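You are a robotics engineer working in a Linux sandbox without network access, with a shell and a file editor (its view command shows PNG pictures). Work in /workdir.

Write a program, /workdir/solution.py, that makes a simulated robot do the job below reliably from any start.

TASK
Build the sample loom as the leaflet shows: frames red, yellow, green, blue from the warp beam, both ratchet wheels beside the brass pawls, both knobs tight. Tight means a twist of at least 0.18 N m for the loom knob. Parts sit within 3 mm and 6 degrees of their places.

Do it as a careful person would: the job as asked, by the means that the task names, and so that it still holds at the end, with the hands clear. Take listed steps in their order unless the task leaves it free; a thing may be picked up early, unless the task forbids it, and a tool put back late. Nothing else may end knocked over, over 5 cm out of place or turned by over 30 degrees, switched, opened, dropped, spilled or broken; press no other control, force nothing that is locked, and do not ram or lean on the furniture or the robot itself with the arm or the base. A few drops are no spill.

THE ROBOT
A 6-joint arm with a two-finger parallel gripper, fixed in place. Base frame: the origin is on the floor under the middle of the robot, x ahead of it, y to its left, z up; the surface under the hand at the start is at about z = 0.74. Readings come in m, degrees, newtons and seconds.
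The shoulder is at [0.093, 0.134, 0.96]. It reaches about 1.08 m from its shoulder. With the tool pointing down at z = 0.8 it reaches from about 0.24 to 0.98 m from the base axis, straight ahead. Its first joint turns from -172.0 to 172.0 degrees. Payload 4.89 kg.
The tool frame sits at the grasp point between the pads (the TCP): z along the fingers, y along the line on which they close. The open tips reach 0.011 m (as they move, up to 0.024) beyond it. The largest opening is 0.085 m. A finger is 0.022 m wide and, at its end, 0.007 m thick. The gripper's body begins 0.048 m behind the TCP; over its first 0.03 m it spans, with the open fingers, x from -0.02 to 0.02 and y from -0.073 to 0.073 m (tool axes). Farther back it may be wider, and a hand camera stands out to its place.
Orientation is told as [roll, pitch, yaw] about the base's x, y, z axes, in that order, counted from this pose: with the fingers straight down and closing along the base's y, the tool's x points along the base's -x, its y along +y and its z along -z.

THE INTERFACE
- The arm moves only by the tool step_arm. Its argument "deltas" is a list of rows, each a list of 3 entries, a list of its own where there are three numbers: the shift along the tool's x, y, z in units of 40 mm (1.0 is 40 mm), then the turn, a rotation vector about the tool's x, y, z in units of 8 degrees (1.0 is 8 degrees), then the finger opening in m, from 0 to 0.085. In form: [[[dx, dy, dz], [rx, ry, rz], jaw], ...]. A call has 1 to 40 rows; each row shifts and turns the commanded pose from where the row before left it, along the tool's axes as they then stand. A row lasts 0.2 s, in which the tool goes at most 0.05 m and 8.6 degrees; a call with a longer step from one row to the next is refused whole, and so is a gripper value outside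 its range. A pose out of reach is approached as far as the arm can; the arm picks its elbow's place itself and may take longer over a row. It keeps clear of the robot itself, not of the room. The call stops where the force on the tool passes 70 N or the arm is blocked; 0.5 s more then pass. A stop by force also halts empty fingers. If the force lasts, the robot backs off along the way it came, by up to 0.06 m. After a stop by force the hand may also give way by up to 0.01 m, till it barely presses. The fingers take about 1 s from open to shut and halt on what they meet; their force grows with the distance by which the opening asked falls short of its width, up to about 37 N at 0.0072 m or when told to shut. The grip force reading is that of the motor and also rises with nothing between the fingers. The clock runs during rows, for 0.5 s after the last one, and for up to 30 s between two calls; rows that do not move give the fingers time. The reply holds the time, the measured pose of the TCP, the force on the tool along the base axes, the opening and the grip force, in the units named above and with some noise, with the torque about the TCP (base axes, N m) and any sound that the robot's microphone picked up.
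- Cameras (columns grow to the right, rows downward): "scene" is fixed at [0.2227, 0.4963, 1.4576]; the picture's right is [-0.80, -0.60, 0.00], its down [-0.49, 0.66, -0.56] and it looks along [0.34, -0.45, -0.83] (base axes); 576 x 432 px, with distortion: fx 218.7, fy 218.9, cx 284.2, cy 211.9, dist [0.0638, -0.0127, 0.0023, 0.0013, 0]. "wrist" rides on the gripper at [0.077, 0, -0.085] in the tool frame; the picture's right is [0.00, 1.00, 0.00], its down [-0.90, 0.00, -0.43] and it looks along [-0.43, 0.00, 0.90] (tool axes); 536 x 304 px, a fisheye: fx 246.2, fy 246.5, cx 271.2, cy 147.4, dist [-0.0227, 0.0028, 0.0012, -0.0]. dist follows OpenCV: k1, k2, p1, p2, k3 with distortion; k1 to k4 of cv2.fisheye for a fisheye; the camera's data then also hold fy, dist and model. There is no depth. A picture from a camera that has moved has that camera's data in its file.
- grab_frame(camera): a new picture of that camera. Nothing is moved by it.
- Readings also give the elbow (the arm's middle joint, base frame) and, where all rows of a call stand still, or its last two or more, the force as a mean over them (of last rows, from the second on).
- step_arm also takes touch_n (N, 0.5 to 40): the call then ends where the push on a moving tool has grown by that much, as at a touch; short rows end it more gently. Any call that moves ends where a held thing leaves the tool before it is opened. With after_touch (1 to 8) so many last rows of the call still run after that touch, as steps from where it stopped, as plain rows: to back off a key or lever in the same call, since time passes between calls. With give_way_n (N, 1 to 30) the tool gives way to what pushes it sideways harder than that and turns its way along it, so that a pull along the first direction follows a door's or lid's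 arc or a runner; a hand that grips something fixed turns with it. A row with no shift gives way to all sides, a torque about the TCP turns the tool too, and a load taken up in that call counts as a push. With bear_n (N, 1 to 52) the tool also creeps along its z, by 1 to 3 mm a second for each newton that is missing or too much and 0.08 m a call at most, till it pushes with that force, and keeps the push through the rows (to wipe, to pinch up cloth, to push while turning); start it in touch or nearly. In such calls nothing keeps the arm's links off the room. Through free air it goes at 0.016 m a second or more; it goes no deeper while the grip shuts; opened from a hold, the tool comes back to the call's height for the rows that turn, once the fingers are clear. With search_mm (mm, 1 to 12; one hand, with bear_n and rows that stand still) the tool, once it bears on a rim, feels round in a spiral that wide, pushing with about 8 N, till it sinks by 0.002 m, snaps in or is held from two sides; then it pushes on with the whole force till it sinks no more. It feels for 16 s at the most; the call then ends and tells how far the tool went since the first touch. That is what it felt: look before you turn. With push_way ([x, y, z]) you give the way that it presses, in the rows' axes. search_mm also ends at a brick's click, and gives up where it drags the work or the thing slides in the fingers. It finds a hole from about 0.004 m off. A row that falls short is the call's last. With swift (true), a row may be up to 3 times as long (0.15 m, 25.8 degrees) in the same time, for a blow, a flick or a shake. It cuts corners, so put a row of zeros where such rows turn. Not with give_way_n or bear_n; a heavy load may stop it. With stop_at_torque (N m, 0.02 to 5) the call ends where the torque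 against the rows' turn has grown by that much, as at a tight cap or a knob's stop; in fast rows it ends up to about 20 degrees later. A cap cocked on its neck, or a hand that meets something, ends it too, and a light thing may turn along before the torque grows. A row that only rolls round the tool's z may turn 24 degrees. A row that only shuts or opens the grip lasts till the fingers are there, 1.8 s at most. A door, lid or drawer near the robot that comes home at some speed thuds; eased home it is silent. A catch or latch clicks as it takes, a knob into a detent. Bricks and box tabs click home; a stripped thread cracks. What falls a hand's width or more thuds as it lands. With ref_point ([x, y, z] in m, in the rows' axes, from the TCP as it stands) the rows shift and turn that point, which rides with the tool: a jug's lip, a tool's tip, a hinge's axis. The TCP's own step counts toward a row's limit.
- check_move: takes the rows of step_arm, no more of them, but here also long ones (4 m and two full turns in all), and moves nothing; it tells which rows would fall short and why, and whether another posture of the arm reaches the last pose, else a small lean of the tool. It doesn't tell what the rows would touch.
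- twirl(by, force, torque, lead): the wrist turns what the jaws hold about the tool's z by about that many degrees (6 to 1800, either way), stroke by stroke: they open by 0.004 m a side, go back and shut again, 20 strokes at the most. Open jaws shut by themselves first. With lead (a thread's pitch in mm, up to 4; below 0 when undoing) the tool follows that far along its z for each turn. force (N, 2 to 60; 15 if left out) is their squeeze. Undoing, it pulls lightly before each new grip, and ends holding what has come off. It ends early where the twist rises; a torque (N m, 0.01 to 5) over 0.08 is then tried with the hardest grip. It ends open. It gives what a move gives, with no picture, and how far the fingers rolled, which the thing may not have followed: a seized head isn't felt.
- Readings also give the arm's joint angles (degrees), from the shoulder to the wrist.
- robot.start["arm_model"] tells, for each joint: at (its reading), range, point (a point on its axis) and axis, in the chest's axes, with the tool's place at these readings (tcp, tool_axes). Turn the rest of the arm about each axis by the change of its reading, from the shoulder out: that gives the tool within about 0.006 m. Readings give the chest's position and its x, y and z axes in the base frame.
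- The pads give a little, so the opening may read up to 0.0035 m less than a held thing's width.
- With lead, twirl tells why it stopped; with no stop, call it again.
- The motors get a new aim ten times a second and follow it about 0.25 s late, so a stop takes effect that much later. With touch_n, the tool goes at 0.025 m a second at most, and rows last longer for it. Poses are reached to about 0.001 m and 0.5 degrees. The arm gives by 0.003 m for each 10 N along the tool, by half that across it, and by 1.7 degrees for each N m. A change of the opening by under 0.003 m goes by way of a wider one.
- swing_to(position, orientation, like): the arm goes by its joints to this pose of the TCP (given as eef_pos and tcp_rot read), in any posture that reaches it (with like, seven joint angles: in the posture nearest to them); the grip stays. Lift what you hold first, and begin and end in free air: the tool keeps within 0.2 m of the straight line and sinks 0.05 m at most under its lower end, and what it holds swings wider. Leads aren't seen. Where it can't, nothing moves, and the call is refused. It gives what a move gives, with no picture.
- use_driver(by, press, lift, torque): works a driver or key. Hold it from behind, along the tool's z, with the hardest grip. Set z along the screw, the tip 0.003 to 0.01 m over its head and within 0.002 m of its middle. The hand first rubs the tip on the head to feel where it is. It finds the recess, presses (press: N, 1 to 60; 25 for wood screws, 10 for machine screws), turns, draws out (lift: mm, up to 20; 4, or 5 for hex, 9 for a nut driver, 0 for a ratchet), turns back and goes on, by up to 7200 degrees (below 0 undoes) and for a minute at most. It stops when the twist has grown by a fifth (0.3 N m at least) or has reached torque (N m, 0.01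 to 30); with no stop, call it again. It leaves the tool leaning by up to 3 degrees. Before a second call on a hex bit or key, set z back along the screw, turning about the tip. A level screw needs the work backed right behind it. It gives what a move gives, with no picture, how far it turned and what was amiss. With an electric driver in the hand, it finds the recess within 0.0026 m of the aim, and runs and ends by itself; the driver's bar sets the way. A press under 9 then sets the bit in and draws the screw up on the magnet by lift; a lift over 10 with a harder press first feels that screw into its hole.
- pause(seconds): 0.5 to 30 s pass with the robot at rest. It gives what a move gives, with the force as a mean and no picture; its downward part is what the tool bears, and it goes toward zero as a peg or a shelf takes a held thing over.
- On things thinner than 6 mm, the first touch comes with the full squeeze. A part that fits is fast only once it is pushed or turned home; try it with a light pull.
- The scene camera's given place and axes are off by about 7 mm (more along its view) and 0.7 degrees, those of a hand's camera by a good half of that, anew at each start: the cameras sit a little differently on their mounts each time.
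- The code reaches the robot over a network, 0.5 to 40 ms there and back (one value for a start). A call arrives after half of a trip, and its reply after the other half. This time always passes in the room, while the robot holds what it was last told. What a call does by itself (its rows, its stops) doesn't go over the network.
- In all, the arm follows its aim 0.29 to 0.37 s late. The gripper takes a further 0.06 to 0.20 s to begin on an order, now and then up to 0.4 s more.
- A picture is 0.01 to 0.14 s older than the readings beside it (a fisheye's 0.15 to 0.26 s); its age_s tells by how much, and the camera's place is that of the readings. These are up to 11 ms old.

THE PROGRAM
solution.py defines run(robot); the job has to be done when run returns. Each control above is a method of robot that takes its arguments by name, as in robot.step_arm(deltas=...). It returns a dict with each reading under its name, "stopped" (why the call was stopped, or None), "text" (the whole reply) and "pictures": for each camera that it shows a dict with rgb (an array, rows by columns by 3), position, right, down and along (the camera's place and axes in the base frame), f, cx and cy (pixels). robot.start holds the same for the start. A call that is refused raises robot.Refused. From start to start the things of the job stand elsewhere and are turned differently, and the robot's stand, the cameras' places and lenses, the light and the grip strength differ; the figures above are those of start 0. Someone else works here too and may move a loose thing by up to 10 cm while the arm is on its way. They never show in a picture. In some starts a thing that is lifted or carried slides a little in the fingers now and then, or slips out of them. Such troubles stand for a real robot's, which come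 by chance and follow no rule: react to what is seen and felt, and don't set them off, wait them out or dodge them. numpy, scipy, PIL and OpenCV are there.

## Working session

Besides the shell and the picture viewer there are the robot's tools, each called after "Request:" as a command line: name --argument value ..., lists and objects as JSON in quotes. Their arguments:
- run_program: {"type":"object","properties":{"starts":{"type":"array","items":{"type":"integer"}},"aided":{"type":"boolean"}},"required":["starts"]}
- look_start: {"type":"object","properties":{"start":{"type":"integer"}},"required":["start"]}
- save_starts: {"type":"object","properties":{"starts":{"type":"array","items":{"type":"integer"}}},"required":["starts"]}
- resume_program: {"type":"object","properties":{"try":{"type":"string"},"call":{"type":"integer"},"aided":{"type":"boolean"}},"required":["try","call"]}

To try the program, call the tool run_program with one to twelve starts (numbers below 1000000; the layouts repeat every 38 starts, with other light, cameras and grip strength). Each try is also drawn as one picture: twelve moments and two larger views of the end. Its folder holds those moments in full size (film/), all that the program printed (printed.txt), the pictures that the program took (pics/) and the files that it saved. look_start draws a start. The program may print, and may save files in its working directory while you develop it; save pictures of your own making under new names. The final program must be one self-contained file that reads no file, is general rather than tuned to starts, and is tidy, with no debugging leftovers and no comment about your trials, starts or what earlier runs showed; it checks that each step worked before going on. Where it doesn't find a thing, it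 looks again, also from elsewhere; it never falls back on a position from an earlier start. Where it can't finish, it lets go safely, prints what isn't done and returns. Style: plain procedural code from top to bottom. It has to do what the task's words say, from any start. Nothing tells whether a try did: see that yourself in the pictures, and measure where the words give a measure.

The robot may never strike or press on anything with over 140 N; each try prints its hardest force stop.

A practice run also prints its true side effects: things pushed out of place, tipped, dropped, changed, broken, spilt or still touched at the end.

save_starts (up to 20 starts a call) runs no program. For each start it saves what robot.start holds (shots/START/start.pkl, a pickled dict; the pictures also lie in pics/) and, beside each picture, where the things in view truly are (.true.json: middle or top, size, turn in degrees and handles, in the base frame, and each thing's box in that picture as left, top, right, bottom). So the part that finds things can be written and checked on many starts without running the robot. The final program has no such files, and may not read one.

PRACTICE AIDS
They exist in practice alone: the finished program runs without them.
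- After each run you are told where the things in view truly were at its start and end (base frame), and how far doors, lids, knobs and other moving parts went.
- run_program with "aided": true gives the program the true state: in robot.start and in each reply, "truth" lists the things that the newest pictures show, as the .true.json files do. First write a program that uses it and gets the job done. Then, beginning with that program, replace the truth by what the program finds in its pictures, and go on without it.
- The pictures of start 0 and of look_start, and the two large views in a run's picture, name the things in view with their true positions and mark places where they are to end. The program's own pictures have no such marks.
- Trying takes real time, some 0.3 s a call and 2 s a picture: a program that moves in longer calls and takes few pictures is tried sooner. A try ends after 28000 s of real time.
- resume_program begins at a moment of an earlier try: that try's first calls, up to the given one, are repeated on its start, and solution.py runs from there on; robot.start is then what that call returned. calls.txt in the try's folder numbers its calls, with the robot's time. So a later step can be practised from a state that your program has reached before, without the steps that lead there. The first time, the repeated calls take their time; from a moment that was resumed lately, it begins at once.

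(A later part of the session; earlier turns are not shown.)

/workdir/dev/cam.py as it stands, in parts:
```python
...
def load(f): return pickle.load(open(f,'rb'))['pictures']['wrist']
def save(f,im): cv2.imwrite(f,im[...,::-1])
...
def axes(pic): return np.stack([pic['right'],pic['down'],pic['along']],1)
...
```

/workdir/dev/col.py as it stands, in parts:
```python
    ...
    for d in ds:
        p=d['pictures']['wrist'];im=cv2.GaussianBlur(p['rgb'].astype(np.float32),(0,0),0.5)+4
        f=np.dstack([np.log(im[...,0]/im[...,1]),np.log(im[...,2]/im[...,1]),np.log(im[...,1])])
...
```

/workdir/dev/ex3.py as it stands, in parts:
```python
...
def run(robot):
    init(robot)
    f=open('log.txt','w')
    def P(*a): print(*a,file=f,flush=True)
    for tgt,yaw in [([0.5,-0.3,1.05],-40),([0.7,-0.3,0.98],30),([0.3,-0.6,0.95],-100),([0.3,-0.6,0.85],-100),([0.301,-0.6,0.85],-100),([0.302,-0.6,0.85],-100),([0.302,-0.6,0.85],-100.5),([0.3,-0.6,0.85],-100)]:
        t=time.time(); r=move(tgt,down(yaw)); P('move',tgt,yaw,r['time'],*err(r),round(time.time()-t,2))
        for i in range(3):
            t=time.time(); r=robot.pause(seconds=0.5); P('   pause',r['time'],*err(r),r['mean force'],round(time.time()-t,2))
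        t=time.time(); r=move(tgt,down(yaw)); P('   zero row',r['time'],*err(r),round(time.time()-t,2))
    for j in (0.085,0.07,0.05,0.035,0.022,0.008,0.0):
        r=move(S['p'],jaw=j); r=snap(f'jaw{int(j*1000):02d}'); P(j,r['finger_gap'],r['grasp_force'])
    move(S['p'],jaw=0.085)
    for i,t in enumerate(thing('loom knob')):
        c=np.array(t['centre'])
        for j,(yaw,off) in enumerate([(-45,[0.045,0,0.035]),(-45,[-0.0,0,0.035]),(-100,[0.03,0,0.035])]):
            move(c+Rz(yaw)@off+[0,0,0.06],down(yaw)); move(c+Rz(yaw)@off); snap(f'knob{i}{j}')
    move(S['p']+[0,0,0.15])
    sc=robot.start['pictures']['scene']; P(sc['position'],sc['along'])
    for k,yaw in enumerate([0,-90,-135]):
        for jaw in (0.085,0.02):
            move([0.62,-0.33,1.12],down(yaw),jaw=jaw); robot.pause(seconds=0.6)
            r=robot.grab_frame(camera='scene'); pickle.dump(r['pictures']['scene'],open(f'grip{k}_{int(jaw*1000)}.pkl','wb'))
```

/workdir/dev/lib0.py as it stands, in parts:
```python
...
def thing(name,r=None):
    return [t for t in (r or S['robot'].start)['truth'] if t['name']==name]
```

View /tmp/a.png

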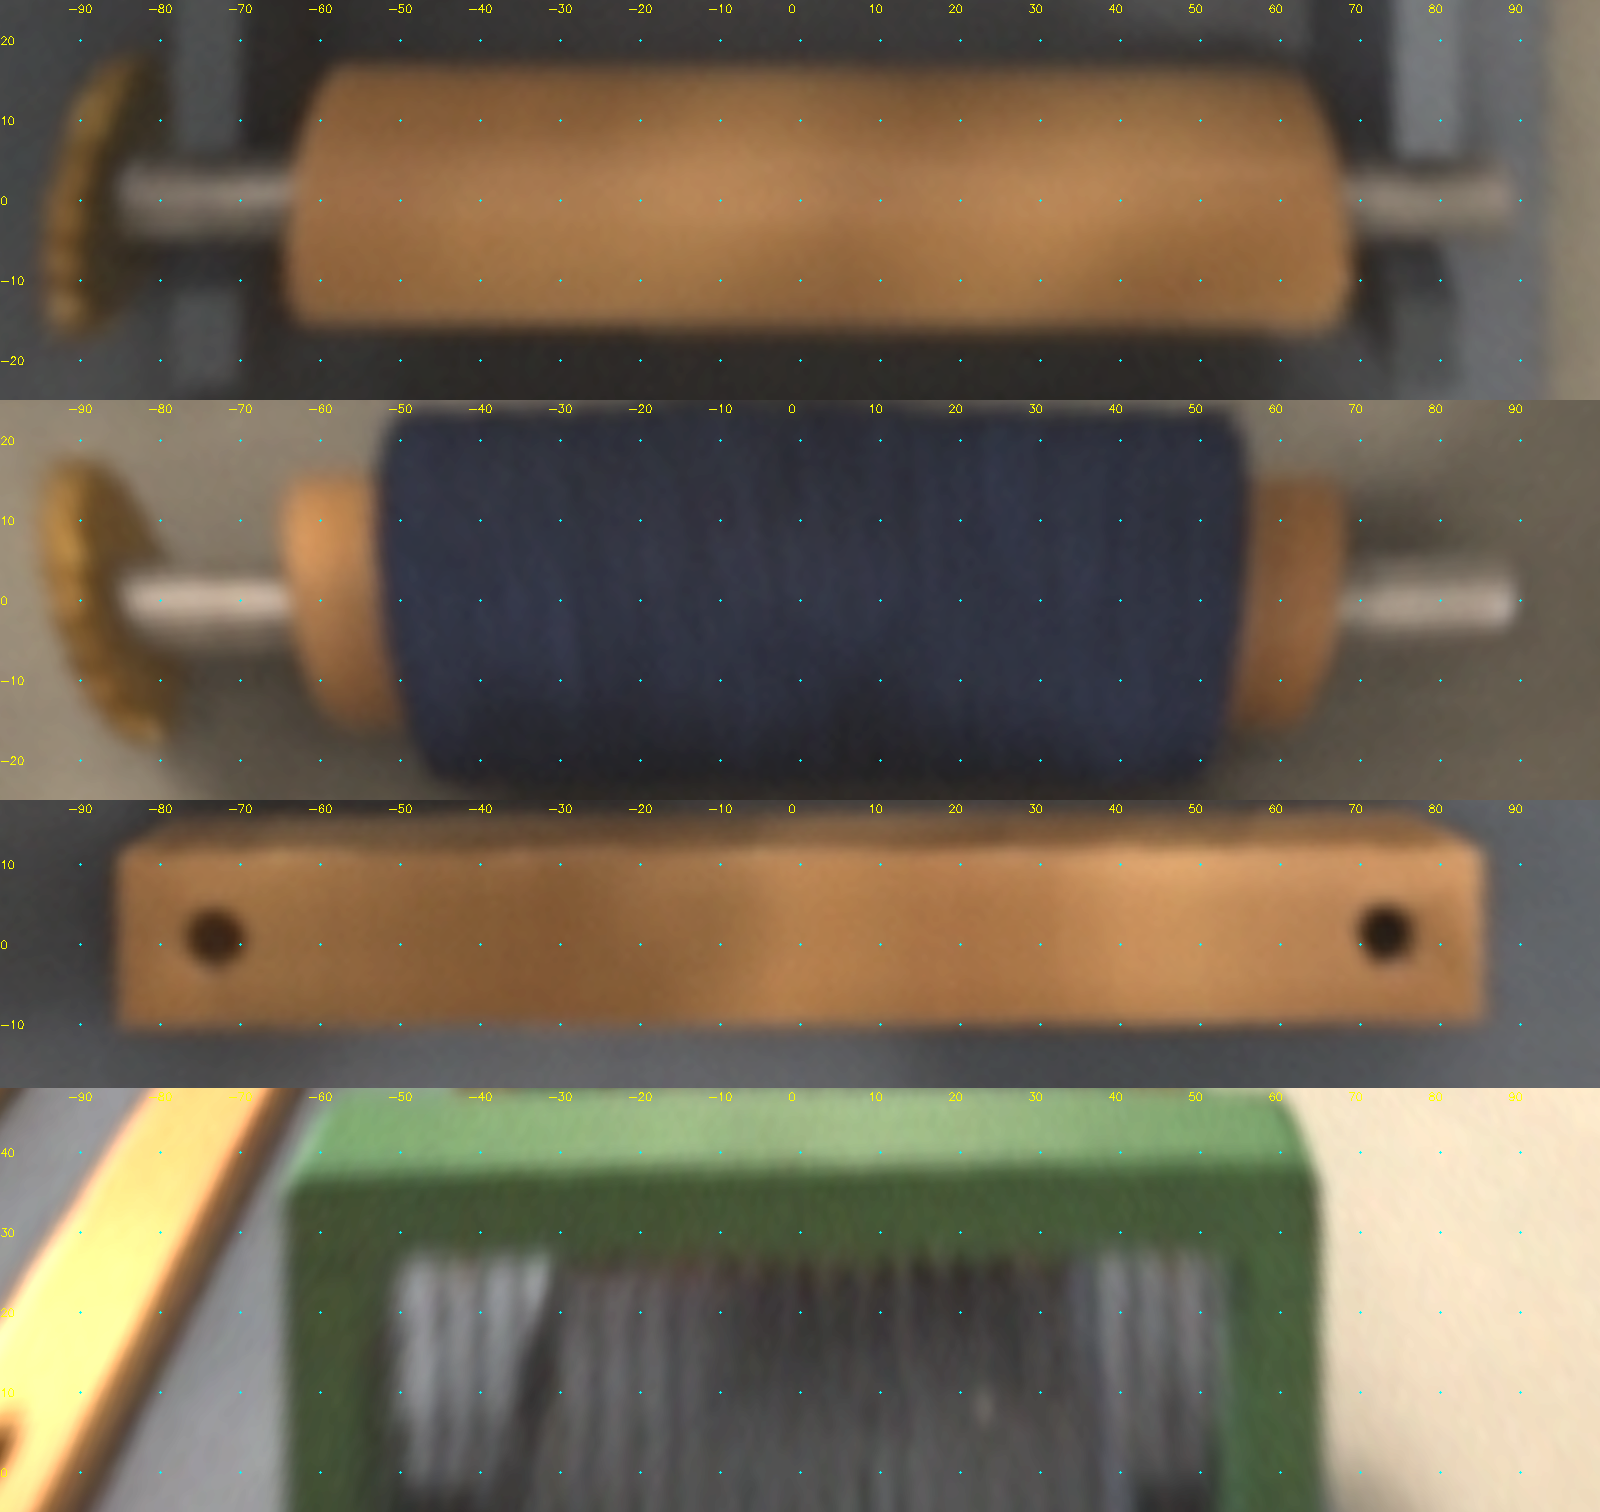

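```bash
cd /workdir; mkdir -p src; cat > src/a_head.py <<'E'
"""Builds the sample loom: rollers, heddle frames, reed, reed rail, cross beams, castle board, knobs.

Everything is found with the wrist camera, by fitting the edges of solid models to its pictures.
Poses are 4 x 4 matrices in metres; the models are written in millimetres.
"""
from types import SimpleNamespace

import cv2
import numpy as np
from scipy.spatial.transform import Rotation

MM = 0.001
DEG = np.pi / 180
TABLE_Z = 0.74


# ---------------------------------------------------------------- poses

def shift(x=0.0, y=0.0, z=0.0):
    pose = np.eye(4)
    pose[:3, 3] = x, y, z
    return pose


def turn(axis, degrees):
    pose = np.eye(4)
    pose[:3, :3] = Rotation.from_euler(axis, degrees, degrees=True).as_matrix()
    return pose


def twist(six):
    """The pose of a shift followed by a rotation vector."""
    pose = shift(*six[:3])
    pose[:3, :3] = cv2.Rodrigues(np.array(six[3:], float))[0]
    return pose


def untwist(pose):
    return np.r_[pose[:3, 3], Rotation.from_matrix(pose[:3, :3]).as_rotvec()]


def inverse(pose):
    return np.linalg.inv(pose)


def carry(pose, points):
    return np.asarray(points) @ pose[:3, :3].T + pose[:3, 3]


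def unit(vectors):
    return vectors / (np.linalg.norm(vectors, axis=-1, keepdims=True) + 1e-12)


def heading(vector):
    return np.degrees(np.arctan2(vector[1], vector[0]))


def wrap(degrees):
    return (degrees + 180) % 360 - 180


def angle_between(a, b):
    return np.degrees(np.arccos(np.clip(unit(a) @ unit(b), -1, 1)))


E
cat > src/b_models.py <<'E'
# ---------------------------------------------------------------- models

# A colour is log(red / green), log(blue / green) and log(green), each counted from the table's grey:
# first its usual value, then how far it strays. "any" stands for whatever lies behind a thing.
COLOURS = {
    "any": ((0, 0, 0), (99, 99, 99)),
    "wood": ((0.27, -0.33, -0.15), (0.11, 0.15, 0.8)),
    "walnut": ((0.21, -0.07, -0.65), (0.10, 0.11, 0.45)),
    "yarn": ((-0.14, 0.37, -0.7), (0.10, 0.15, 0.5)),
    "red": ((0.70, -0.02, -0.65), (0.22, 0.13, 0.6)),
    "yellow": ((0.16, -0.65, 0.1), (0.11, 0.30, 0.6)),
    "green": ((-0.35, -0.24, -0.25), (0.15, 0.15, 0.6)),
    "blue": ((-0.27, 0.46, -0.5), (0.14, 0.17, 0.6)),
    "black": ((0.03, 0.05, -0.9), (0.07, 0.08, 0.42)),
    "knob": ((0.08, 0.04, -0.8), (0.07, 0.08, 0.5)),
    "brass": ((0.17, -0.45, -0.4), (0.12, 0.25, 0.8)),
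    "steel": ((0.03, 0.0, 0.0), (0.15, 0.2, 1.5)),
    "hole": ((0.2, -0.15, -1.2), (0.4, 0.4, 1.2)),
    "paper": ((0.0, 0.03, 0.55), (0.10, 0.12, 0.3)),
    "table": ((0.0, 0.0, -0.05), (0.05, 0.06, 0.45)),
}
COLOUR_NAMES = list(COLOURS)
COLOUR_MEAN = np.array([COLOURS[name][0] for name in COLOUR_NAMES], np.float32)
COLOUR_SPREAD = np.array([COLOURS[name][1] for name in COLOUR_NAMES], np.float32)


def box(x, y, z, colour, axis=-1):
    """A box between these limits; with an axis, the cylinder along it that fills the box."""
    limits = np.sort(np.array([x, y, z], float), axis=1) * MM
    return SimpleNamespace(low=limits[:, 0], high=limits[:, 1], colour=COLOUR_NAMES.index(colour), axis=axis)


def rod(x, diameter, colour):
    return box(x, (-diameter / 2, diameter / 2), (-diameter / 2, diameter / 2), colour, axis=0)


def peg(x, y, z, diameter, colour):
    return box((x - diameter / 2, x + diameter / 2), (y - diameter / 2, y + diameter / 2), z, colour, axis=2)


def model(solids, spacing):
    """The solids with points along their edges and rims, and the edges' directions there."""
    points, tangents = [], []
    for solid in solids:
        middle, half = (solid.low + solid.high) / 2, (solid.high - solid.low) / 2
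        for along in range(3) if solid.axis < 0 else [solid.axis]:
            a, b, c = np.roll(np.eye(3), -along, axis=0)
            if solid.axis < 0:
                count = max(2, round(2 * half[along] / (spacing * MM)))
                steps = (np.arange(count) + 0.5) / count * 2 - 1
                for corner in (b + c, b - c, c - b, -b - c):
                    points.append(middle + (steps[:, None] * a + corner) * half)
                    tangents.append(np.tile(a, (count, 1)))
            else:
                count = max(12, round(2 * np.pi * (half @ b) / (spacing * MM)))
                angles = np.arange(count)[:, None] * 2 * np.pi / count
                for end in (a, -a):
                    points.append(middle + (end + np.cos(angles) * b + np.sin(angles) * c) * half)
                    tangents.append(np.cos(angles) * c - np.sin(angles) * b)
    low, high = np.min([s.low for s in solids], axis=0), np.max([s.high for s in solids], axis=0)
    return SimpleNamespace(solids=solids, points=np.vstack(points), tangents=np.vstack(tangents),
                           spacing=spacing * MM, low=low, high=high)


E
cat > src/c_vision.py <<'E'
# ---------------------------------------------------------------- pictures

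def tip_reach(gap):
    """How far the finger tips reach beyond the TCP at this opening."""
    return np.sqrt(0.0571 ** 2 - (gap / 2 - 0.0049) ** 2) - 0.0325


def camera_pose(raw):
    pose = shift(*raw["position"])
    pose[:3, :3] = Rotation.from_matrix(np.stack([raw["right"], raw["down"], raw["along"]], axis=1)).as_matrix()
    return pose


def to_pixels(lens, points):
    """Where points in the camera's frame show in the fisheye picture."""
    radius = np.hypot(points[..., 0], points[..., 1]) + 1e-12
    angle = np.arctan2(radius, points[..., 2])
    square, k = angle * angle, lens.dist
    scale = angle * (1 + square * (k[0] + square * (k[1] + square * (k[2] + square * k[3])))) / radius
    return points[..., :2] * scale[..., None] * lens.focal + lens.centre


def eye(picture):
    """The camera's true pose: the given one, corrected by the calibration of its mount."""
    return picture.given @ picture.lens.correction


def project(picture, points):
    return to_pixels(picture.lens, carry(inverse(eye(picture)), points))


def sample(image, pixels):
    flat = np.ascontiguousarray(pixels.reshape(-1, pixels.shape[-2], 2), np.float32)
    values = cv2.remap(image, flat, None, cv2.INTER_LINEAR)
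    return values.reshape(pixels.shape[:-1] + image.shape[2:])


def free_view(lens, gap, shape):
    """1 where the picture shows the room, 0 on the fingers and outside the lens's circle."""
    free = np.zeros(shape, np.uint8)
    cv2.circle(free, (shape[1] // 2, shape[0] // 2), shape[1] // 2 - 8, 1, -1)
    free[:2] = free[-2:] = 0
    tip, pad = tip_reach(gap), gap / 2
    slices = [(0.011, pad, pad + 0.0075, tip), (0.011, pad, pad + 0.008, tip - 0.03),
              (0.0145, pad, pad + 0.027, tip - 0.034), (0.02, pad, pad + 0.034, tip - 0.05),
              (0.02, 0.0, 0.075, -0.07)]
    hand = np.zeros(shape, np.uint8)
    for side in (1, -1):
        for pair in zip(slices, slices[1:]):
            corners = [(x, side * y, z) for half, inner, outer, z in pair for x in (half, -half) for y in (inner, outer)]
            pixels = to_pixels(lens, carry(inverse(lens.mount @ lens.correction), corners))
            cv2.fillConvexPoly(hand, cv2.convexHull(pixels.round().astype(np.int32)), 1)
    free[cv2.dilate(hand, np.ones((lens.margin, lens.margin), np.uint8)) > 0] = 0
    return free.astype(np.float32)


def prepare(lens, raw, gap):
    """A picture with its colours counted from the table's grey."""
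    rgb = cv2.GaussianBlur(raw["rgb"].astype(np.float32), (0, 0), 0.6)
    logs = np.log(rgb + 4)
    colours = np.dstack([logs[..., 0] - logs[..., 1], logs[..., 2] - logs[..., 1], logs[..., 1]])
    free = free_view(lens, gap, rgb.shape[:2])
    seen = colours[::3, ::3][free[::3, ::3] > 0]
    grey = np.median(lens.greys, axis=0) if lens.greys else np.array([0.03, -0.1, 4.8])
    for width in (0.06, 0.04) if lens.greys else (0.14, 0.1, 0.06, 0.04):
        near = (np.abs(seen - grey) < [width, width, 0.6]).all(axis=1)
        if near.mean() > 0.03:
            grey = np.median(seen[near], axis=0)
    if len(lens.greys) < 9:
        lens.greys.append(grey)
    usual = np.median(lens.greys, axis=0)
    grey = np.r_[usual[:2], (usual[2] + grey[2]) / 2]
    given = camera_pose(raw)
    return SimpleNamespace(lens=lens, rgb=rgb, colours=(colours - grey).astype(np.float32), free=free,
                           given=given, tool=given @ inverse(lens.mount))


def likeness(colours, index):
    """From 0 to 1, how much these colours look like the listed colour with this index."""
    distance = (((colours - COLOUR_MEAN[index]) / COLOUR_SPREAD[index]) ** 2).sum(axis=-1)
    return 1 / (1 + (distance / 2.5) ** 2)


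# ---------------------------------------------------------------- fitting models to pictures

def cast(solids, origin, rays):
    """For each ray: the distance to the first solid, its colour and a number for the face that is hit."""
    depth = np.full(len(rays), np.inf)
    colour, face = np.zeros(len(rays), int), np.full(len(rays), -1)
    rays = np.where(np.abs(rays) < 1e-9, 1e-9, rays).T.copy()
    for solid in solids:
        one, other = (solid.low - origin)[:, None] / rays, (solid.high - origin)[:, None] / rays
        enter, leave = np.minimum(one, other), np.maximum(one, other)
        if solid.axis >= 0:
            across = [axis for axis in range(3) if axis != solid.axis]
            offset = (origin - (solid.low + solid.high) / 2)[across]
            radius = (solid.high - solid.low)[across[0]] / 2
            a, b = (rays[across] ** 2).sum(axis=0), offset @ rays[across]
            square = b * b - a * (offset @ offset - radius ** 2)
            root = np.where(square > 0, np.sqrt(np.abs(square)), -1.0)
            enter[across], leave[across] = (-b - root) / a, (-b + root) / a
        near = enter.max(axis=0)
        hit = (near < leave.min(axis=0)) & (near > 0) & (near < depth)
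        depth[hit], colour[hit], face[hit] = near[hit], solid.colour, enter[:, hit].argmax(axis=0)
    return depth, colour, face


def outlines(shape, origin):
    """The model's edge points, with those along which its cylinders turn away from this viewpoint."""
    points, tangents = [shape.points], [shape.tangents]
    for solid in shape.solids:
        if solid.axis >= 0:
            middle, half = (solid.low + solid.high) / 2, (solid.high - solid.low) / 2
            axis, radius = np.eye(3)[solid.axis], half[(solid.axis + 1) % 3]
            outward = (origin - middle) * (1 - axis)
            cosine = radius / (np.linalg.norm(outward) + 1e-9)
            if cosine < 1:
                count = max(2, round(2 * half[solid.axis] / shape.spacing))
                line = middle + ((np.arange(count) + 0.5) / count * 2 - 1)[:, None] * axis * half
                for sine in np.sqrt(1 - cosine ** 2) * np.array([1, -1]):
                    points.append(line + radius * (cosine * unit(outward) + sine * np.cross(axis, unit(outward))))
                    tangents.append(np.tile(axis, (count, 1)))
    return np.vstack(points), np.vstack(tangents)


def visible_edges(picture, shape, pose, blockers=()):
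    """The edge points that this picture should show, with the colours on their two sides."""
    to_camera = inverse(eye(picture)) @ pose
    origin = inverse(to_camera)[:3, 3]
    points, tangents = outlines(shape, origin)
    sight = points - origin
    distance = np.linalg.norm(sight, axis=1)
    across = np.cross(tangents, unit(sight))
    keep = np.linalg.norm(across, axis=1) > 0.3
    keep &= sample(picture.free, to_pixels(picture.lens, carry(to_camera, points))) > 0.99
    points, tangents, sight, distance = points[keep], tangents[keep], sight[keep], distance[keep]
    across = unit(across[keep]) * distance[:, None] / picture.lens.focal[0]
    rays = np.vstack([unit(sight + pixels * across) for pixels in (0, -0.3, 0.3, -2, 2)])
    depth, colour, face = (part.reshape(5, -1) for part in cast(shape.solids, origin, rays))
    depth = np.minimum(depth, 9.0)
    keep = depth[0] > distance - 0.7 * MM
    keep &= (colour[1] != colour[2]) | (face[1] != face[2]) | (np.abs(depth[1] - depth[2]) > 5 * MM)
    for near, far in ((1, 3), (2, 4)):
        keep &= (colour[near] == colour[far]) & (face[near] == face[far])
    for other, other_pose in blockers:
        change = inverse(other_pose) @ pose
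        blocked = cast(other.solids, carry(change, origin), rays @ change[:3, :3].T)[0].reshape(5, -1)
        keep &= (blocked > distance - 2 * MM).all(axis=0)
    return SimpleNamespace(points=points[keep], tangents=tangents[keep], across=across[keep], sides=colour[1:3, keep])


def match_edges(picture, edges, pose, reach):
    """Looks across each edge point, up to reach pixels far, for the step in colour that suits it."""
    to_camera = inverse(eye(picture)) @ pose
    pixels, ahead, aside = (to_pixels(picture.lens, carry(to_camera, edges.points + step))
                            for step in (0, edges.tangents * 1e-4, edges.across))
    along = unit(ahead - pixels)
    normal = along[:, ::-1] * [1, -1]
    normal *= np.sign(((aside - pixels) * normal).sum(axis=1))[:, None]
    steps = np.arange(-2 * reach - 5, 2 * reach + 6) / 2
    line = pixels[:, None] + steps[None, :, None] * normal[:, None]
    rgb, colours = (sum(sample(image, line + k * along[:, None]) for k in (-1, 0, 1)) / 3
                    for image in (picture.rgb, picture.colours))
    free = sample(picture.free, line) > 0.99
    slope = np.linalg.norm(rgb[:, 2:] - rgb[:, :-2], axis=2)
    left, here, right = slope[:, 3:-5], slope[:, 4:-4], slope[:, 5:-3]
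    contrast = np.linalg.norm((colours[:, 8:-2] - colours[:, 2:-8]) * [2.5, 2.5, 1], axis=2)
    score = contrast / (contrast + 0.25) * ((here >= left) & (here > right) & free[:, 10:] & free[:, :-10])
    first, second = edges.sides[0][:, None], edges.sides[1][:, None]
    before, after = colours[:, :-10], colours[:, 10:]
    score *= (0.1 + 0.9 * likeness(before, first)) * (0.1 + 0.9 * likeness(after, second))
    score *= 1 - 0.5 * np.where(first == 0, likeness(before, second), np.where(second == 0, likeness(after, first), 0))
    best = (score / (1 + (steps[5:-5] / reach) ** 2)).argmax(axis=1)
    left, here, right, score = (values[np.arange(len(best)), best] for values in (left, here, right, score))
    offset = steps[5:-5][best] + np.clip(0.25 * (right - left) / (2 * here - left - right + 1e-6), -0.5, 0.5)
    return SimpleNamespace(points=edges.points, normal=normal, offset=offset, score=score,
                           target=((pixels * normal).sum(axis=1) + offset))


def misfit(lens, to_camera, match):
    return (to_pixels(lens, carry(to_camera, match.points)) * match.normal).sum(axis=1) - match.target


def fit(pictures, shape, pose, sigma, reaches, blockers=(), mount_sigma=None):
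    """Moves the pose till the model's edges lie on those in the pictures.

    sigma is how far the pose may be from the given one, in mm and degrees along the model's own axes.
    With mount_sigma the camera's mount is calibrated too. Returns the pose and, from 0 to 1, how well
    the pictures bear it out.
    """
    lens, first = pictures[0].lens, pose
    sigma = np.r_[sigma, mount_sigma] if mount_sigma else np.array(sigma)
    sigma = sigma * np.resize([MM] * 3 + [DEG] * 3, len(sigma))
    nudges = [twist(step) for step in np.eye(6) * 1e-5]
    quality = 0.0
    for reach in reaches:
        views = [(picture, visible_edges(picture, shape, pose, blockers)) for picture in pictures]
        views = [(picture, match_edges(picture, edges, pose, reach)) for picture, edges in views if len(edges.points)]
        scores = np.concatenate([[]] + [match.score for _, match in views])
        if len(scores) < 8:
            return pose, 0.0
        for scale in np.array([0.6, 0.35, 0.2, 0.2]) * max(reach, 2.5):
            errors, slopes = [], []
            for picture, match in views:
                to_camera = inverse(eye(picture)) @ pose
                moved = [to_camera @ nudge for nudge in nudges]
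                moved += [inverse(nudge) @ to_camera for nudge in nudges if mount_sigma]
                errors.append(misfit(lens, to_camera, match))
                slopes.append(np.stack([misfit(lens, other, match) - errors[-1] for other in moved], axis=1) / 1e-5)
            errors, slopes = np.concatenate(errors), np.vstack(slopes)
            weights = scores / (1 + (errors / scale) ** 2) ** 2 / scale ** 2 * 0.5
            away = np.r_[untwist(inverse(first) @ pose), untwist(lens.correction)][:len(sigma)]
            step = -np.linalg.solve(slopes.T @ (slopes * weights[:, None]) + np.diag(sigma ** -2),
                                    slopes.T @ (errors * weights) + away / sigma ** 2)
            pose = pose @ twist(step[:6])
            if mount_sigma:
                lens.correction = lens.correction @ twist(step[6:])
        quality = np.mean(np.minimum(scores / 0.4, 1) / (1 + (errors / 0.9) ** 4))
    return pose, float(quality)


E
cat > dev/tools.py <<'E'
import pickle,glob,json,time,sys
from PIL import Image
exec(''.join(open(f).read() for f in sorted(glob.glob('/workdir/src/*.py'))))
np.set_printoptions(precision=2,suppress=True,linewidth=160)
def mk_lens(h=None):
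    mount=shift(0.0771,0,-0.0843); mount[:3,:3]=Rotation.from_matrix(np.array([[0,1,0],[-0.9028,0,-0.4301],[-0.4301,0,0.9028]]).T).as_matrix()
    return SimpleNamespace(focal=np.array([246.2,246.5]),centre=np.array([271.2,147.4]),dist=np.array([-0.0227,0.0028,0.0012,0]),mount=mount,correction=np.eye(4) if h is None else twist(h),margin=19 if h is None else 7,greys=[])
def ld(lens,f):
    d=pickle.load(open(f,'rb')); p=prepare(lens,d['pictures']['wrist'],d['finger_gap']); p.truth=d.get('truth'); return p
def draw(pic,items,z=3,crop=None,reach=3,gamma=0.7,mask=False):
    im=(255*(np.clip(pic.rgb,0,255)/255)**gamma).astype(np.uint8)
    if mask: im[cv2.morphologyEx(pic.free,cv2.MORPH_GRADIENT,np.ones((2,2)))>0]=(255,0,255)
    im=cv2.resize(im,None,fx=z,fy=z,interpolation=cv2.INTER_CUBIC); allp=[]
    for shape,pose in items:
        e=visible_edges(pic,shape,pose)
        if not len(e.points): continue
        m=match_edges(pic,e,pose,reach); px=project(pic,carry(pose,e.points)); allp.append(px)
        for q,o,s in zip(px,m.offset,m.score):
            c=(0,255,0) if abs(o)<0.9 and s>0.15 else (255,0,0) if s>0.15 else (0,120,255)
            cv2.circle(im,tuple(((q+.5)*z-.5).round().astype(int).tolist()),1,c,-1)
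    if crop and allp:
        a=np.vstack(allp);c=((a.min(0)+a.max(0))/2*z).astype(int);w,h=crop
        x=int(np.clip(c[0]-w//2,0,im.shape[1]-w));y=int(np.clip(c[1]-h//2,0,im.shape[0]-h));im=im[y:y+h,x:x+w]
    elif crop: im=im[:crop[1],:crop[0]]
    return np.ascontiguousarray(im)
def grid(ims,n,f='/tmp/a.png'):
    ims=list(ims)+[ims[0]*0]*(-len(ims)%n)
    Image.fromarray(np.vstack([np.hstack(ims[i:i+n]) for i in range(0,len(ims),n)])).save(f)
def label(im,t):
    cv2.putText(im,str(t),(4,16),0,0.5,(255,255,0),1); return im
def desc(T): return f'{T[:3,3]*1000} yaw {heading(T[:3,0]):.2f} tilt {angle_between(T[:3,2],np.array([0,0,1.])):.1f}'
E
cat > dev/loomfit.py <<'E'
exec(open('/workdir/dev/tools.py').read())
P=dict(xl=-151,xr=151,yo=82,yi=66,zb=18,zw=56,n1=-100,n2=103,nw=5.2,zn=37,pl=-129,pr=129,zp=80,cl=-61,cr=31,zc=114,yr=57,s0=-45,sw=4.8,zs=30,rc=64,rw=11.5,zr=96,rs=4.8,px=140,py=74,pd=6,ph=92,sx=-15,sh=136,sd=6,rh=108,zrib=113,yrr=57,ypi=66)
def mk(P):
    g=SimpleNamespace(**P); S=[box((g.xl,g.xr),(-g.yo,g.yo),(0,g.zb),'wood')]
    for s in (1,-1):
        W=(s*g.yi,s*g.yo); Rb=(s*g.yr,s*g.yi); Rr=(s*g.yrr,s*g.yi)
        S+=[box((g.xl,g.xr),W,(g.zb,g.zn),'wood')]
        S+=[box(x,W,(g.zn,g.zw),'wood') for x in ((g.xl,g.n1-g.nw),(g.n1+g.nw,g.n2-g.nw),(g.n2+g.nw,g.xr))]
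        S+=[box(x,W,(g.zw,g.zp),'wood') for x in ((g.xl,g.pl),(g.pr,g.xr))]
        S+=[box((g.cl,g.cr),W,(g.zw,g.zc),'wood'),box((g.cl,g.cr),Rb,(g.zb,g.zs),'wood')]
        e=[g.cl]+[g.s0+20*i+k*g.sw for i in range(4) for k in (-1,1)]+[g.cr]
        S+=[box(e[i:i+2],Rb,(g.zs,g.zrib),'wood') for i in range(0,10,2)]
        S+=[box((g.rc-g.rw,g.rc+g.rw),W,(g.zw,g.zr),'walnut')]+[box((g.rc+k*g.rw,g.rc+k*g.rs),Rr,(g.zb,g.zr),'walnut') for k in (1,-1)]
        S+=[peg(k*g.px,s*g.py,(g.zp,g.ph),g.pd,'steel') for k in (1,-1)]+[peg(g.sx,s*g.py,(g.zc,g.sh),g.sd,'steel'),peg(g.rc,s*g.py,(g.zr,g.rh),g.pd,'steel')]
    return model(S,4)
if __name__=='__main__':
    lens=mk_lens(np.load('dev/h17.npy'))
    pics=[ld(lens,f) for f in sorted(glob.glob('runs/005_start17/loom*.pkl'))]
    T=shift(0.546,-0.22,0.74)@turn('z',117.4)@shift(0,0.002,0)
    t=time.time();T,q=fit(pics,mk(P),T,[5,5,2,.05,.05,2],(4,2,2),mount_sigma=[4,4,4,.5,.5,.5]);print(desc(T),q,untwist(lens.correction)*[1e3,1e3,1e3,57.3,57.3,57.3],time.time()-t)
    grid([draw(pics[i],[(mk(P),T)],crop=(800,600),mask=True) for i in (3,5,10,20)],2)
E
python3 dev/loomfit.py
```

```text
[ 544.35 -220.7   741.  ] yaw 117.39 tilt 0.0 0.6198008047777245 [-3.56 -0.44  1.54 -0.09  0.47  0.13] 6.325884819030762
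```

View /tmp/a.png

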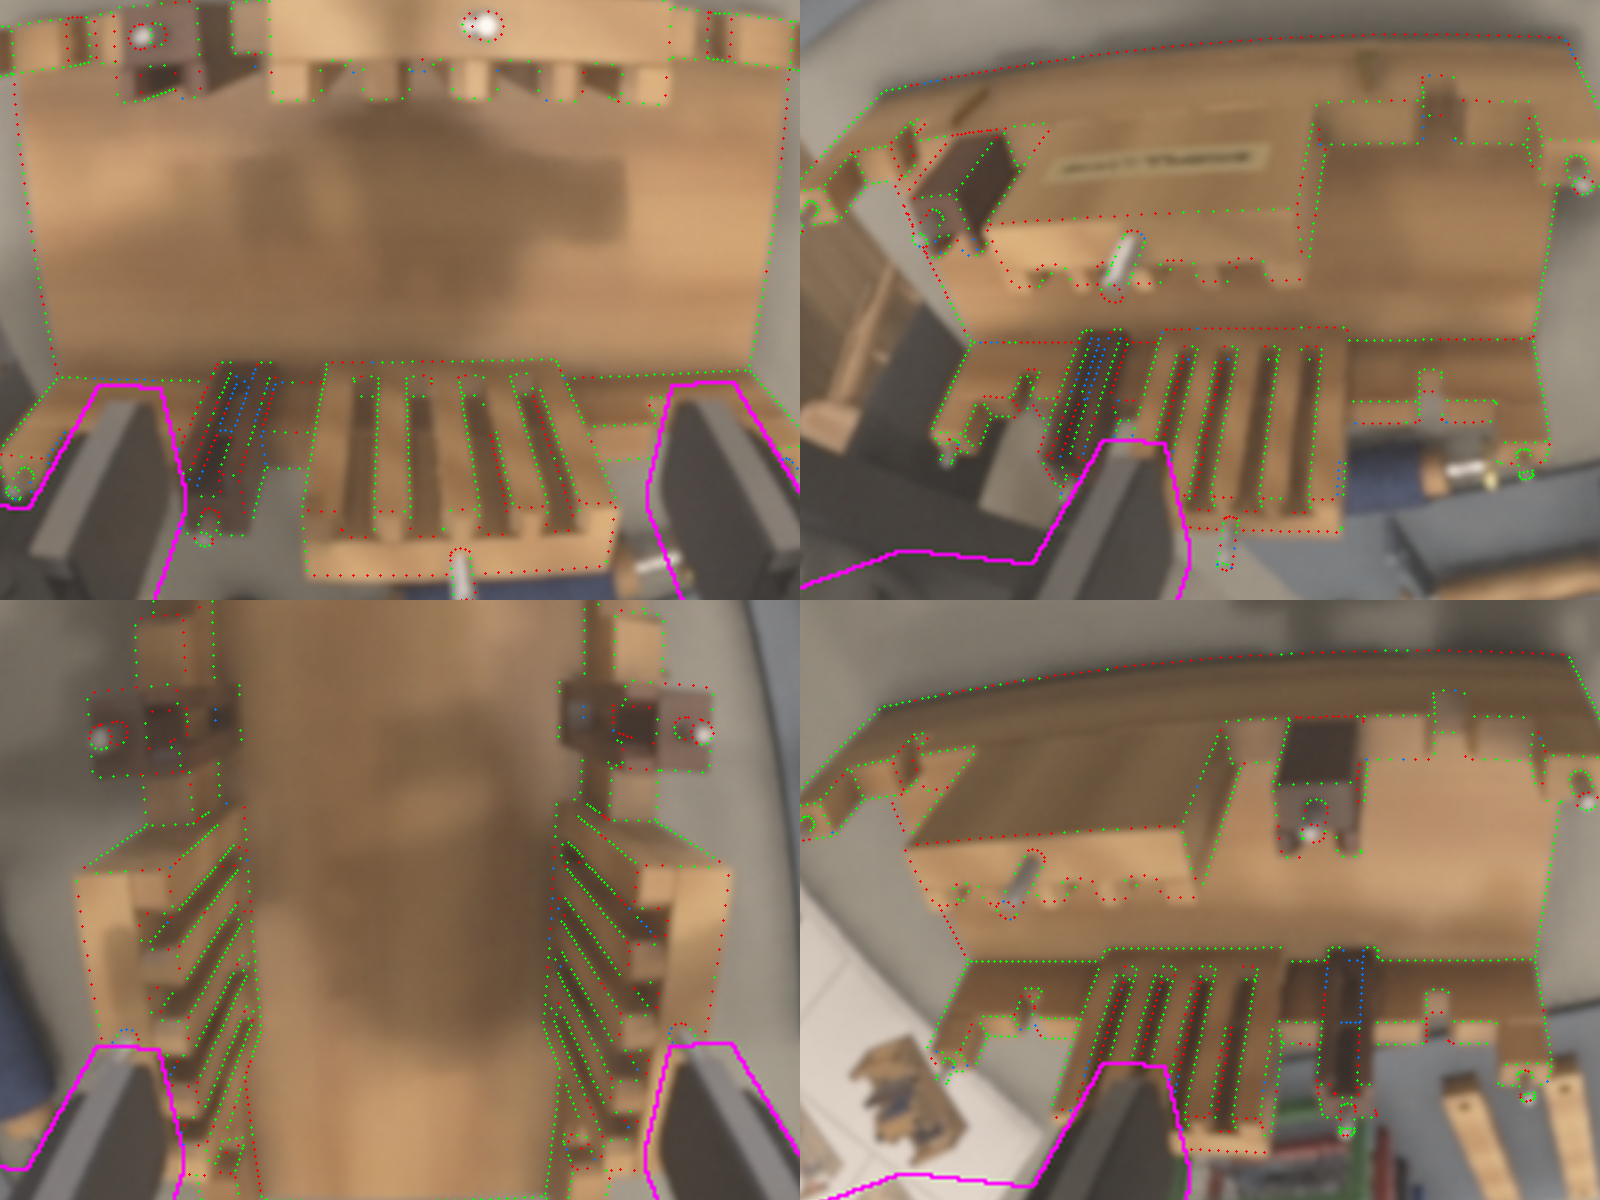

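```bash
cd /workdir; cat > dev/loomopt.py <<'E'
__name__='x';exec(open('/workdir/dev/loomfit.py').read())
from scipy.spatial import cKDTree
import os
if os.path.exists('dev/P.json'): P.update(json.load(open('dev/P.json')))
sets=[]
lens=mk_lens(np.load('dev/h17.npy'))
sets.append([17,[ld(lens,f) for f in sorted(glob.glob('runs/005_start17/loom*.pkl'))],shift(0.546,-0.22,0.74)@turn('z',117.4)@shift(0,0.002,0)])
for s in (0,4,5,10,11,13,14,16,19,12):
    lens=mk_lens(); pics=[ld(lens,f'runs/007_start{s}/{n}.pkl') for n in ('c0','c1','c2','c3','s2')]
    t=pics[0].truth[0]; T=shift(*t['centre'][:2],0.74)@turn('z',t['yaw'])@shift(0,0.002,0)
    T,q=fit(pics,mk(P),T,[5,5,2,.05,.05,2],(8,5,3),mount_sigma=[4,4,4,.5,.5,.5]); sets.append([s,pics,T])
keys=[k for k in P if k not in('xl','ypi')]
nud=[twist(s) for s in np.eye(6)*1e-5]
for it in range(5):
    M=mk(P); Ms=[]
    for k in keys:
        Q=dict(P);Q[k]+=0.001
        if k=='xr':Q['xl']-=0.001
        m=mk(Q)
        if len(m.points)!=len(M.points): Q[k]-=0.002; m=mk(Q); m.sgn=-1
        else: m.sgn=1
        Ms.append(m)
    n=len(keys); N=n+13*len(sets); H=np.zeros((N,N)); g=np.zeros(N); meds=[]
    for si,(s,pics,T) in enumerate(sets):
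        lens=pics[0].lens; es=[]
        for p in pics:
            e=visible_edges(p,M,T); m=match_edges(p,e,T,2); C=inverse(eye(p))@T; o=inverse(C)[:3,3]
            allp=outlines(M,o)[0]; idx=cKDTree(allp).query(e.points)[1]; r=misfit(lens,C,m); J=[]
            for mm in Ms:
                pp=outlines(mm,o)[0]
                if len(pp)!=len(allp): J.append(r*0); continue
                J.append(((to_pixels(lens,carry(C,pp[idx]))*m.normal).sum(1)-m.target-r)/0.001*mm.sgn)
            J+=[(misfit(lens,X,m)-r)/1e-5 for X in [C@d for d in nud]+[inverse(d)@C for d in nud]]
            J.append(((to_pixels(lens,carry(C,m.points))-lens.centre)*m.normal).sum(1))
            J=np.array(J).T; w=m.score/(1+(r/0.7)**2)**2*(2 if s==17 else 1); ii=np.r_[np.arange(n),n+13*si+np.arange(13)]
            H[np.ix_(ii,ii)]+=J.T@(J*w[:,None]); g[ii]+=J.T@(w*r); es.append(r[m.score>0.2])
        meds.append(np.median(abs(np.concatenate(es))))
        pr=np.array([1e-2,1e-2,1e-5,1e-5,1e-5,1]+[1e-2]*6+[1e-2 if len(sys.argv)>1 else 1e-7]); ii=n+13*si+np.arange(13); H[ii,ii]+=pr**-2
        g[ii[2]]+=(T[2,3]-0.74)/pr[2]**2
    H[np.arange(n),np.arange(n)]+=1
    d=-np.linalg.solve(H,g)
    for i,k in enumerate(keys): P[k]+=1.3*d[i]
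    P['xl']=-P['xr']
    for si,S_ in enumerate(sets):
        x=d[n+13*si:][:13]; S_[2]=S_[2]@twist(x[:6]); l=S_[1][0].lens; l.correction=l.correction@twist(x[6:12]); l.focal=l.focal*(1+x[12])
    print(np.array(meds))
print({k:round(float(v),1) for k,v in P.items()})
if len(sys.argv)==1: json.dump(P,open('dev/P.json','w'))
for s,pics,T in sets:
    t=[x for x in pics[0].truth if x['name']=='loom frame'][0]
    print(s,untwist(pics[0].lens.correction)*[1e3,1e3,1e3,57.3,57.3,57.3],pics[0].lens.focal[0].round(1),carry(inverse(T),t['centre'])*1000,round(wrap(heading(T[:3,0])-t['yaw']),2))
E
time python3 dev/loomopt.py; python3 dev/loomopt.py f
```

```text
[0.53 0.4  0.4  0.39 0.36 0.38 0.38 0.43 0.45 0.36 0.44]
[0.35 0.3  0.28 0.32 0.29 0.28 0.27 0.31 0.34 0.31 0.33]
[0.32 0.3  0.28 0.31 0.28 0.27 0.27 0.3  0.31 0.31 0.32]
[0.31 0.29 0.29 0.31 0.29 0.27 0.27 0.3  0.3  0.31 0.31]
[0.32 0.29 0.28 0.31 0.29 0.27 0.27 0.3  0.3  0.31 0.32]
{'xl': -150.8, 'xr': 150.8, 'yo': 81.8, 'yi': 66.1, 'zb': 16.9, 'zw': 56.7, 'n1': -100.0, 'n2': 102.6, 'nw': 5.8, 'zn': 38.8, 'pl': -129.4, 'pr': 129.3, 'zp': 80.7, 'cl': -61.0, 'cr': 30.8, 'zc': 117.1, 'yr': 57.3, 's0': -45.1, 'sw': 4.5, 'zs': 30.7, 'rc': 63.1, 'rw': 11.1, 'zr': 96.5, 'rs': 4.8, 'px': 140.2, 'py': 74.0, 'pd': 4.9, 'ph': 93.6, 'sx': -15.1, 'sh': 135.7, 'sd': 5.3, 'rh': 109.5, 'zrib': 114.6, 'yrr': 57.2, 'ypi': 66.0}
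17 [-3.41  0.2   1.76  0.09  0.43  0.11] 246.2 [-0.25 -1.75 68.  ] 0.41
0 [-2.39  0.19 -1.26  0.2   0.03  0.4 ] 246.2 [ 0.21 -1.21 68.  ] 0.05
4 [-0.44  3.21 -7.48 -0.24 -0.1  -0.14] 246.2 [-0.17 -2.32 68.  ] -0.13
5 [-0.29 -0.73 -6.33 -0.74  0.29 -0.04] 246.2 [-0.28 -2.37 68.  ] -0.43
10 [ 2.33  0.29  4.77 -0.05  0.21 -0.4 ] 246.2 [-0.35 -1.27 68.  ] 0.4
11 [-1.36 -0.5  -3.03 -0.46  0.02  0.45] 246.2 [ 0.26 -2.23 68.  ] 0.48
13 [ 0.44 -0.2  -1.88  0.34  0.17 -0.19] 246.2 [ 0.16 -2.15 68.  ] -0.28
14 [-2.2   1.13 -5.19 -0.26  0.34 -0.21] 246.2 [ 0.12 -1.72 68.  ] 0.47
16 [ 3.37  0.77 -5.66 -0.27  0.26  0.02] 246.2 [-0.1  -1.48 68.  ] 0.27
19 [ 3.03  0.87 -2.3  -0.01 -0.02  0.  ] 246.2 [-0.75 -2.15 68.  ] -0.34
12 [ 2.99 -4.36 -5.7  -0.06  0.17  0.38] 246.2 [ 0.68 -1.54 68.  ] 0.53
[0.45 0.29 0.28 0.31 0.28 0.27 0.27 0.29 0.3  0.3  0.31]
[0.35 0.3  0.29 0.3  0.29 0.27 0.27 0.29 0.3  0.31 0.31]
[0.32 0.3  0.29 0.3  0.28 0.27 0.27 0.29 0.3  0.3  0.31]
[0.32 0.3  0.28 0.3  0.28 0.27 0.26 0.29 0.3  0.3  0.31]
[0.32 0.3  0.28 0.3  0.29 0.27 0.26 0.29 0.29 0.3  0.31]
{'xl': -150.8, 'xr': 150.8, 'yo': 81.8, 'yi': 66.1, 'zb': 16.9, 'zw': 56.8, 'n1': -99.9, 'n2': 102.5, 'nw': 5.9, 'zn': 38.8, 'pl': -129.4, 'pr': 129.3, 'zp': 80.7, 'cl': -61.0, 'cr': 30.8, 'zc': 117.1, 'yr': 57.3, 's0': -45.1, 'sw': 4.6, 'zs': 30.8, 'rc': 63.0, 'rw': 11.0, 'zr': 96.5, 'rs': 4.9, 'px': 140.1, 'py': 74.0, 'pd': 4.7, 'ph': 93.8, 'sx': -15.0, 'sh': 134.7, 'sd': 5.2, 'rh': 109.6, 'zrib': 115.6, 'yrr': 57.2, 'ypi': 66.0}
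17 [-3.4   0.21  1.49  0.09  0.43  0.11] 246.4 [-0.24 -1.75 68.  ] 0.41
0 [-2.4   0.23 -1.41  0.2   0.03  0.39] 246.3 [ 0.2  -1.21 68.  ] 0.06
4 [-0.4   3.31 -7.45 -0.22 -0.11 -0.14] 246.2 [-0.17 -2.32 68.  ] -0.12
5 [-0.34 -0.79 -5.23 -0.75  0.31 -0.04] 245.4 [-0.28 -2.39 68.  ] -0.43
10 [ 2.31  0.41  4.53 -0.03  0.22 -0.4 ] 246.4 [-0.34 -1.26 68.  ] 0.4
11 [-1.39 -0.48 -3.09 -0.46  0.03  0.46] 246.2 [ 0.27 -2.24 68.  ] 0.47
13 [ 0.39 -0.16 -2.26  0.34  0.18 -0.18] 246.5 [ 0.17 -2.16 68.  ] -0.29
14 [-2.21  1.21 -5.63 -0.25  0.34 -0.21] 246.5 [ 0.11 -1.72 68.  ] 0.47
16 [ 3.34  0.73 -6.62 -0.29  0.26  0.02] 246.8 [-0.14 -1.48 68.  ] 0.28
19 [ 3.09  0.91 -3.12 -0.01 -0.03 -0.  ] 246.8 [-0.73 -2.14 68.  ] -0.33
12 [ 2.91 -4.38 -6.13 -0.07  0.18  0.39] 246.5 [ 0.68 -1.54 68.  ] 0.53
real	1m40.460s
user	2m21.112s
sys	0m0.791s
```

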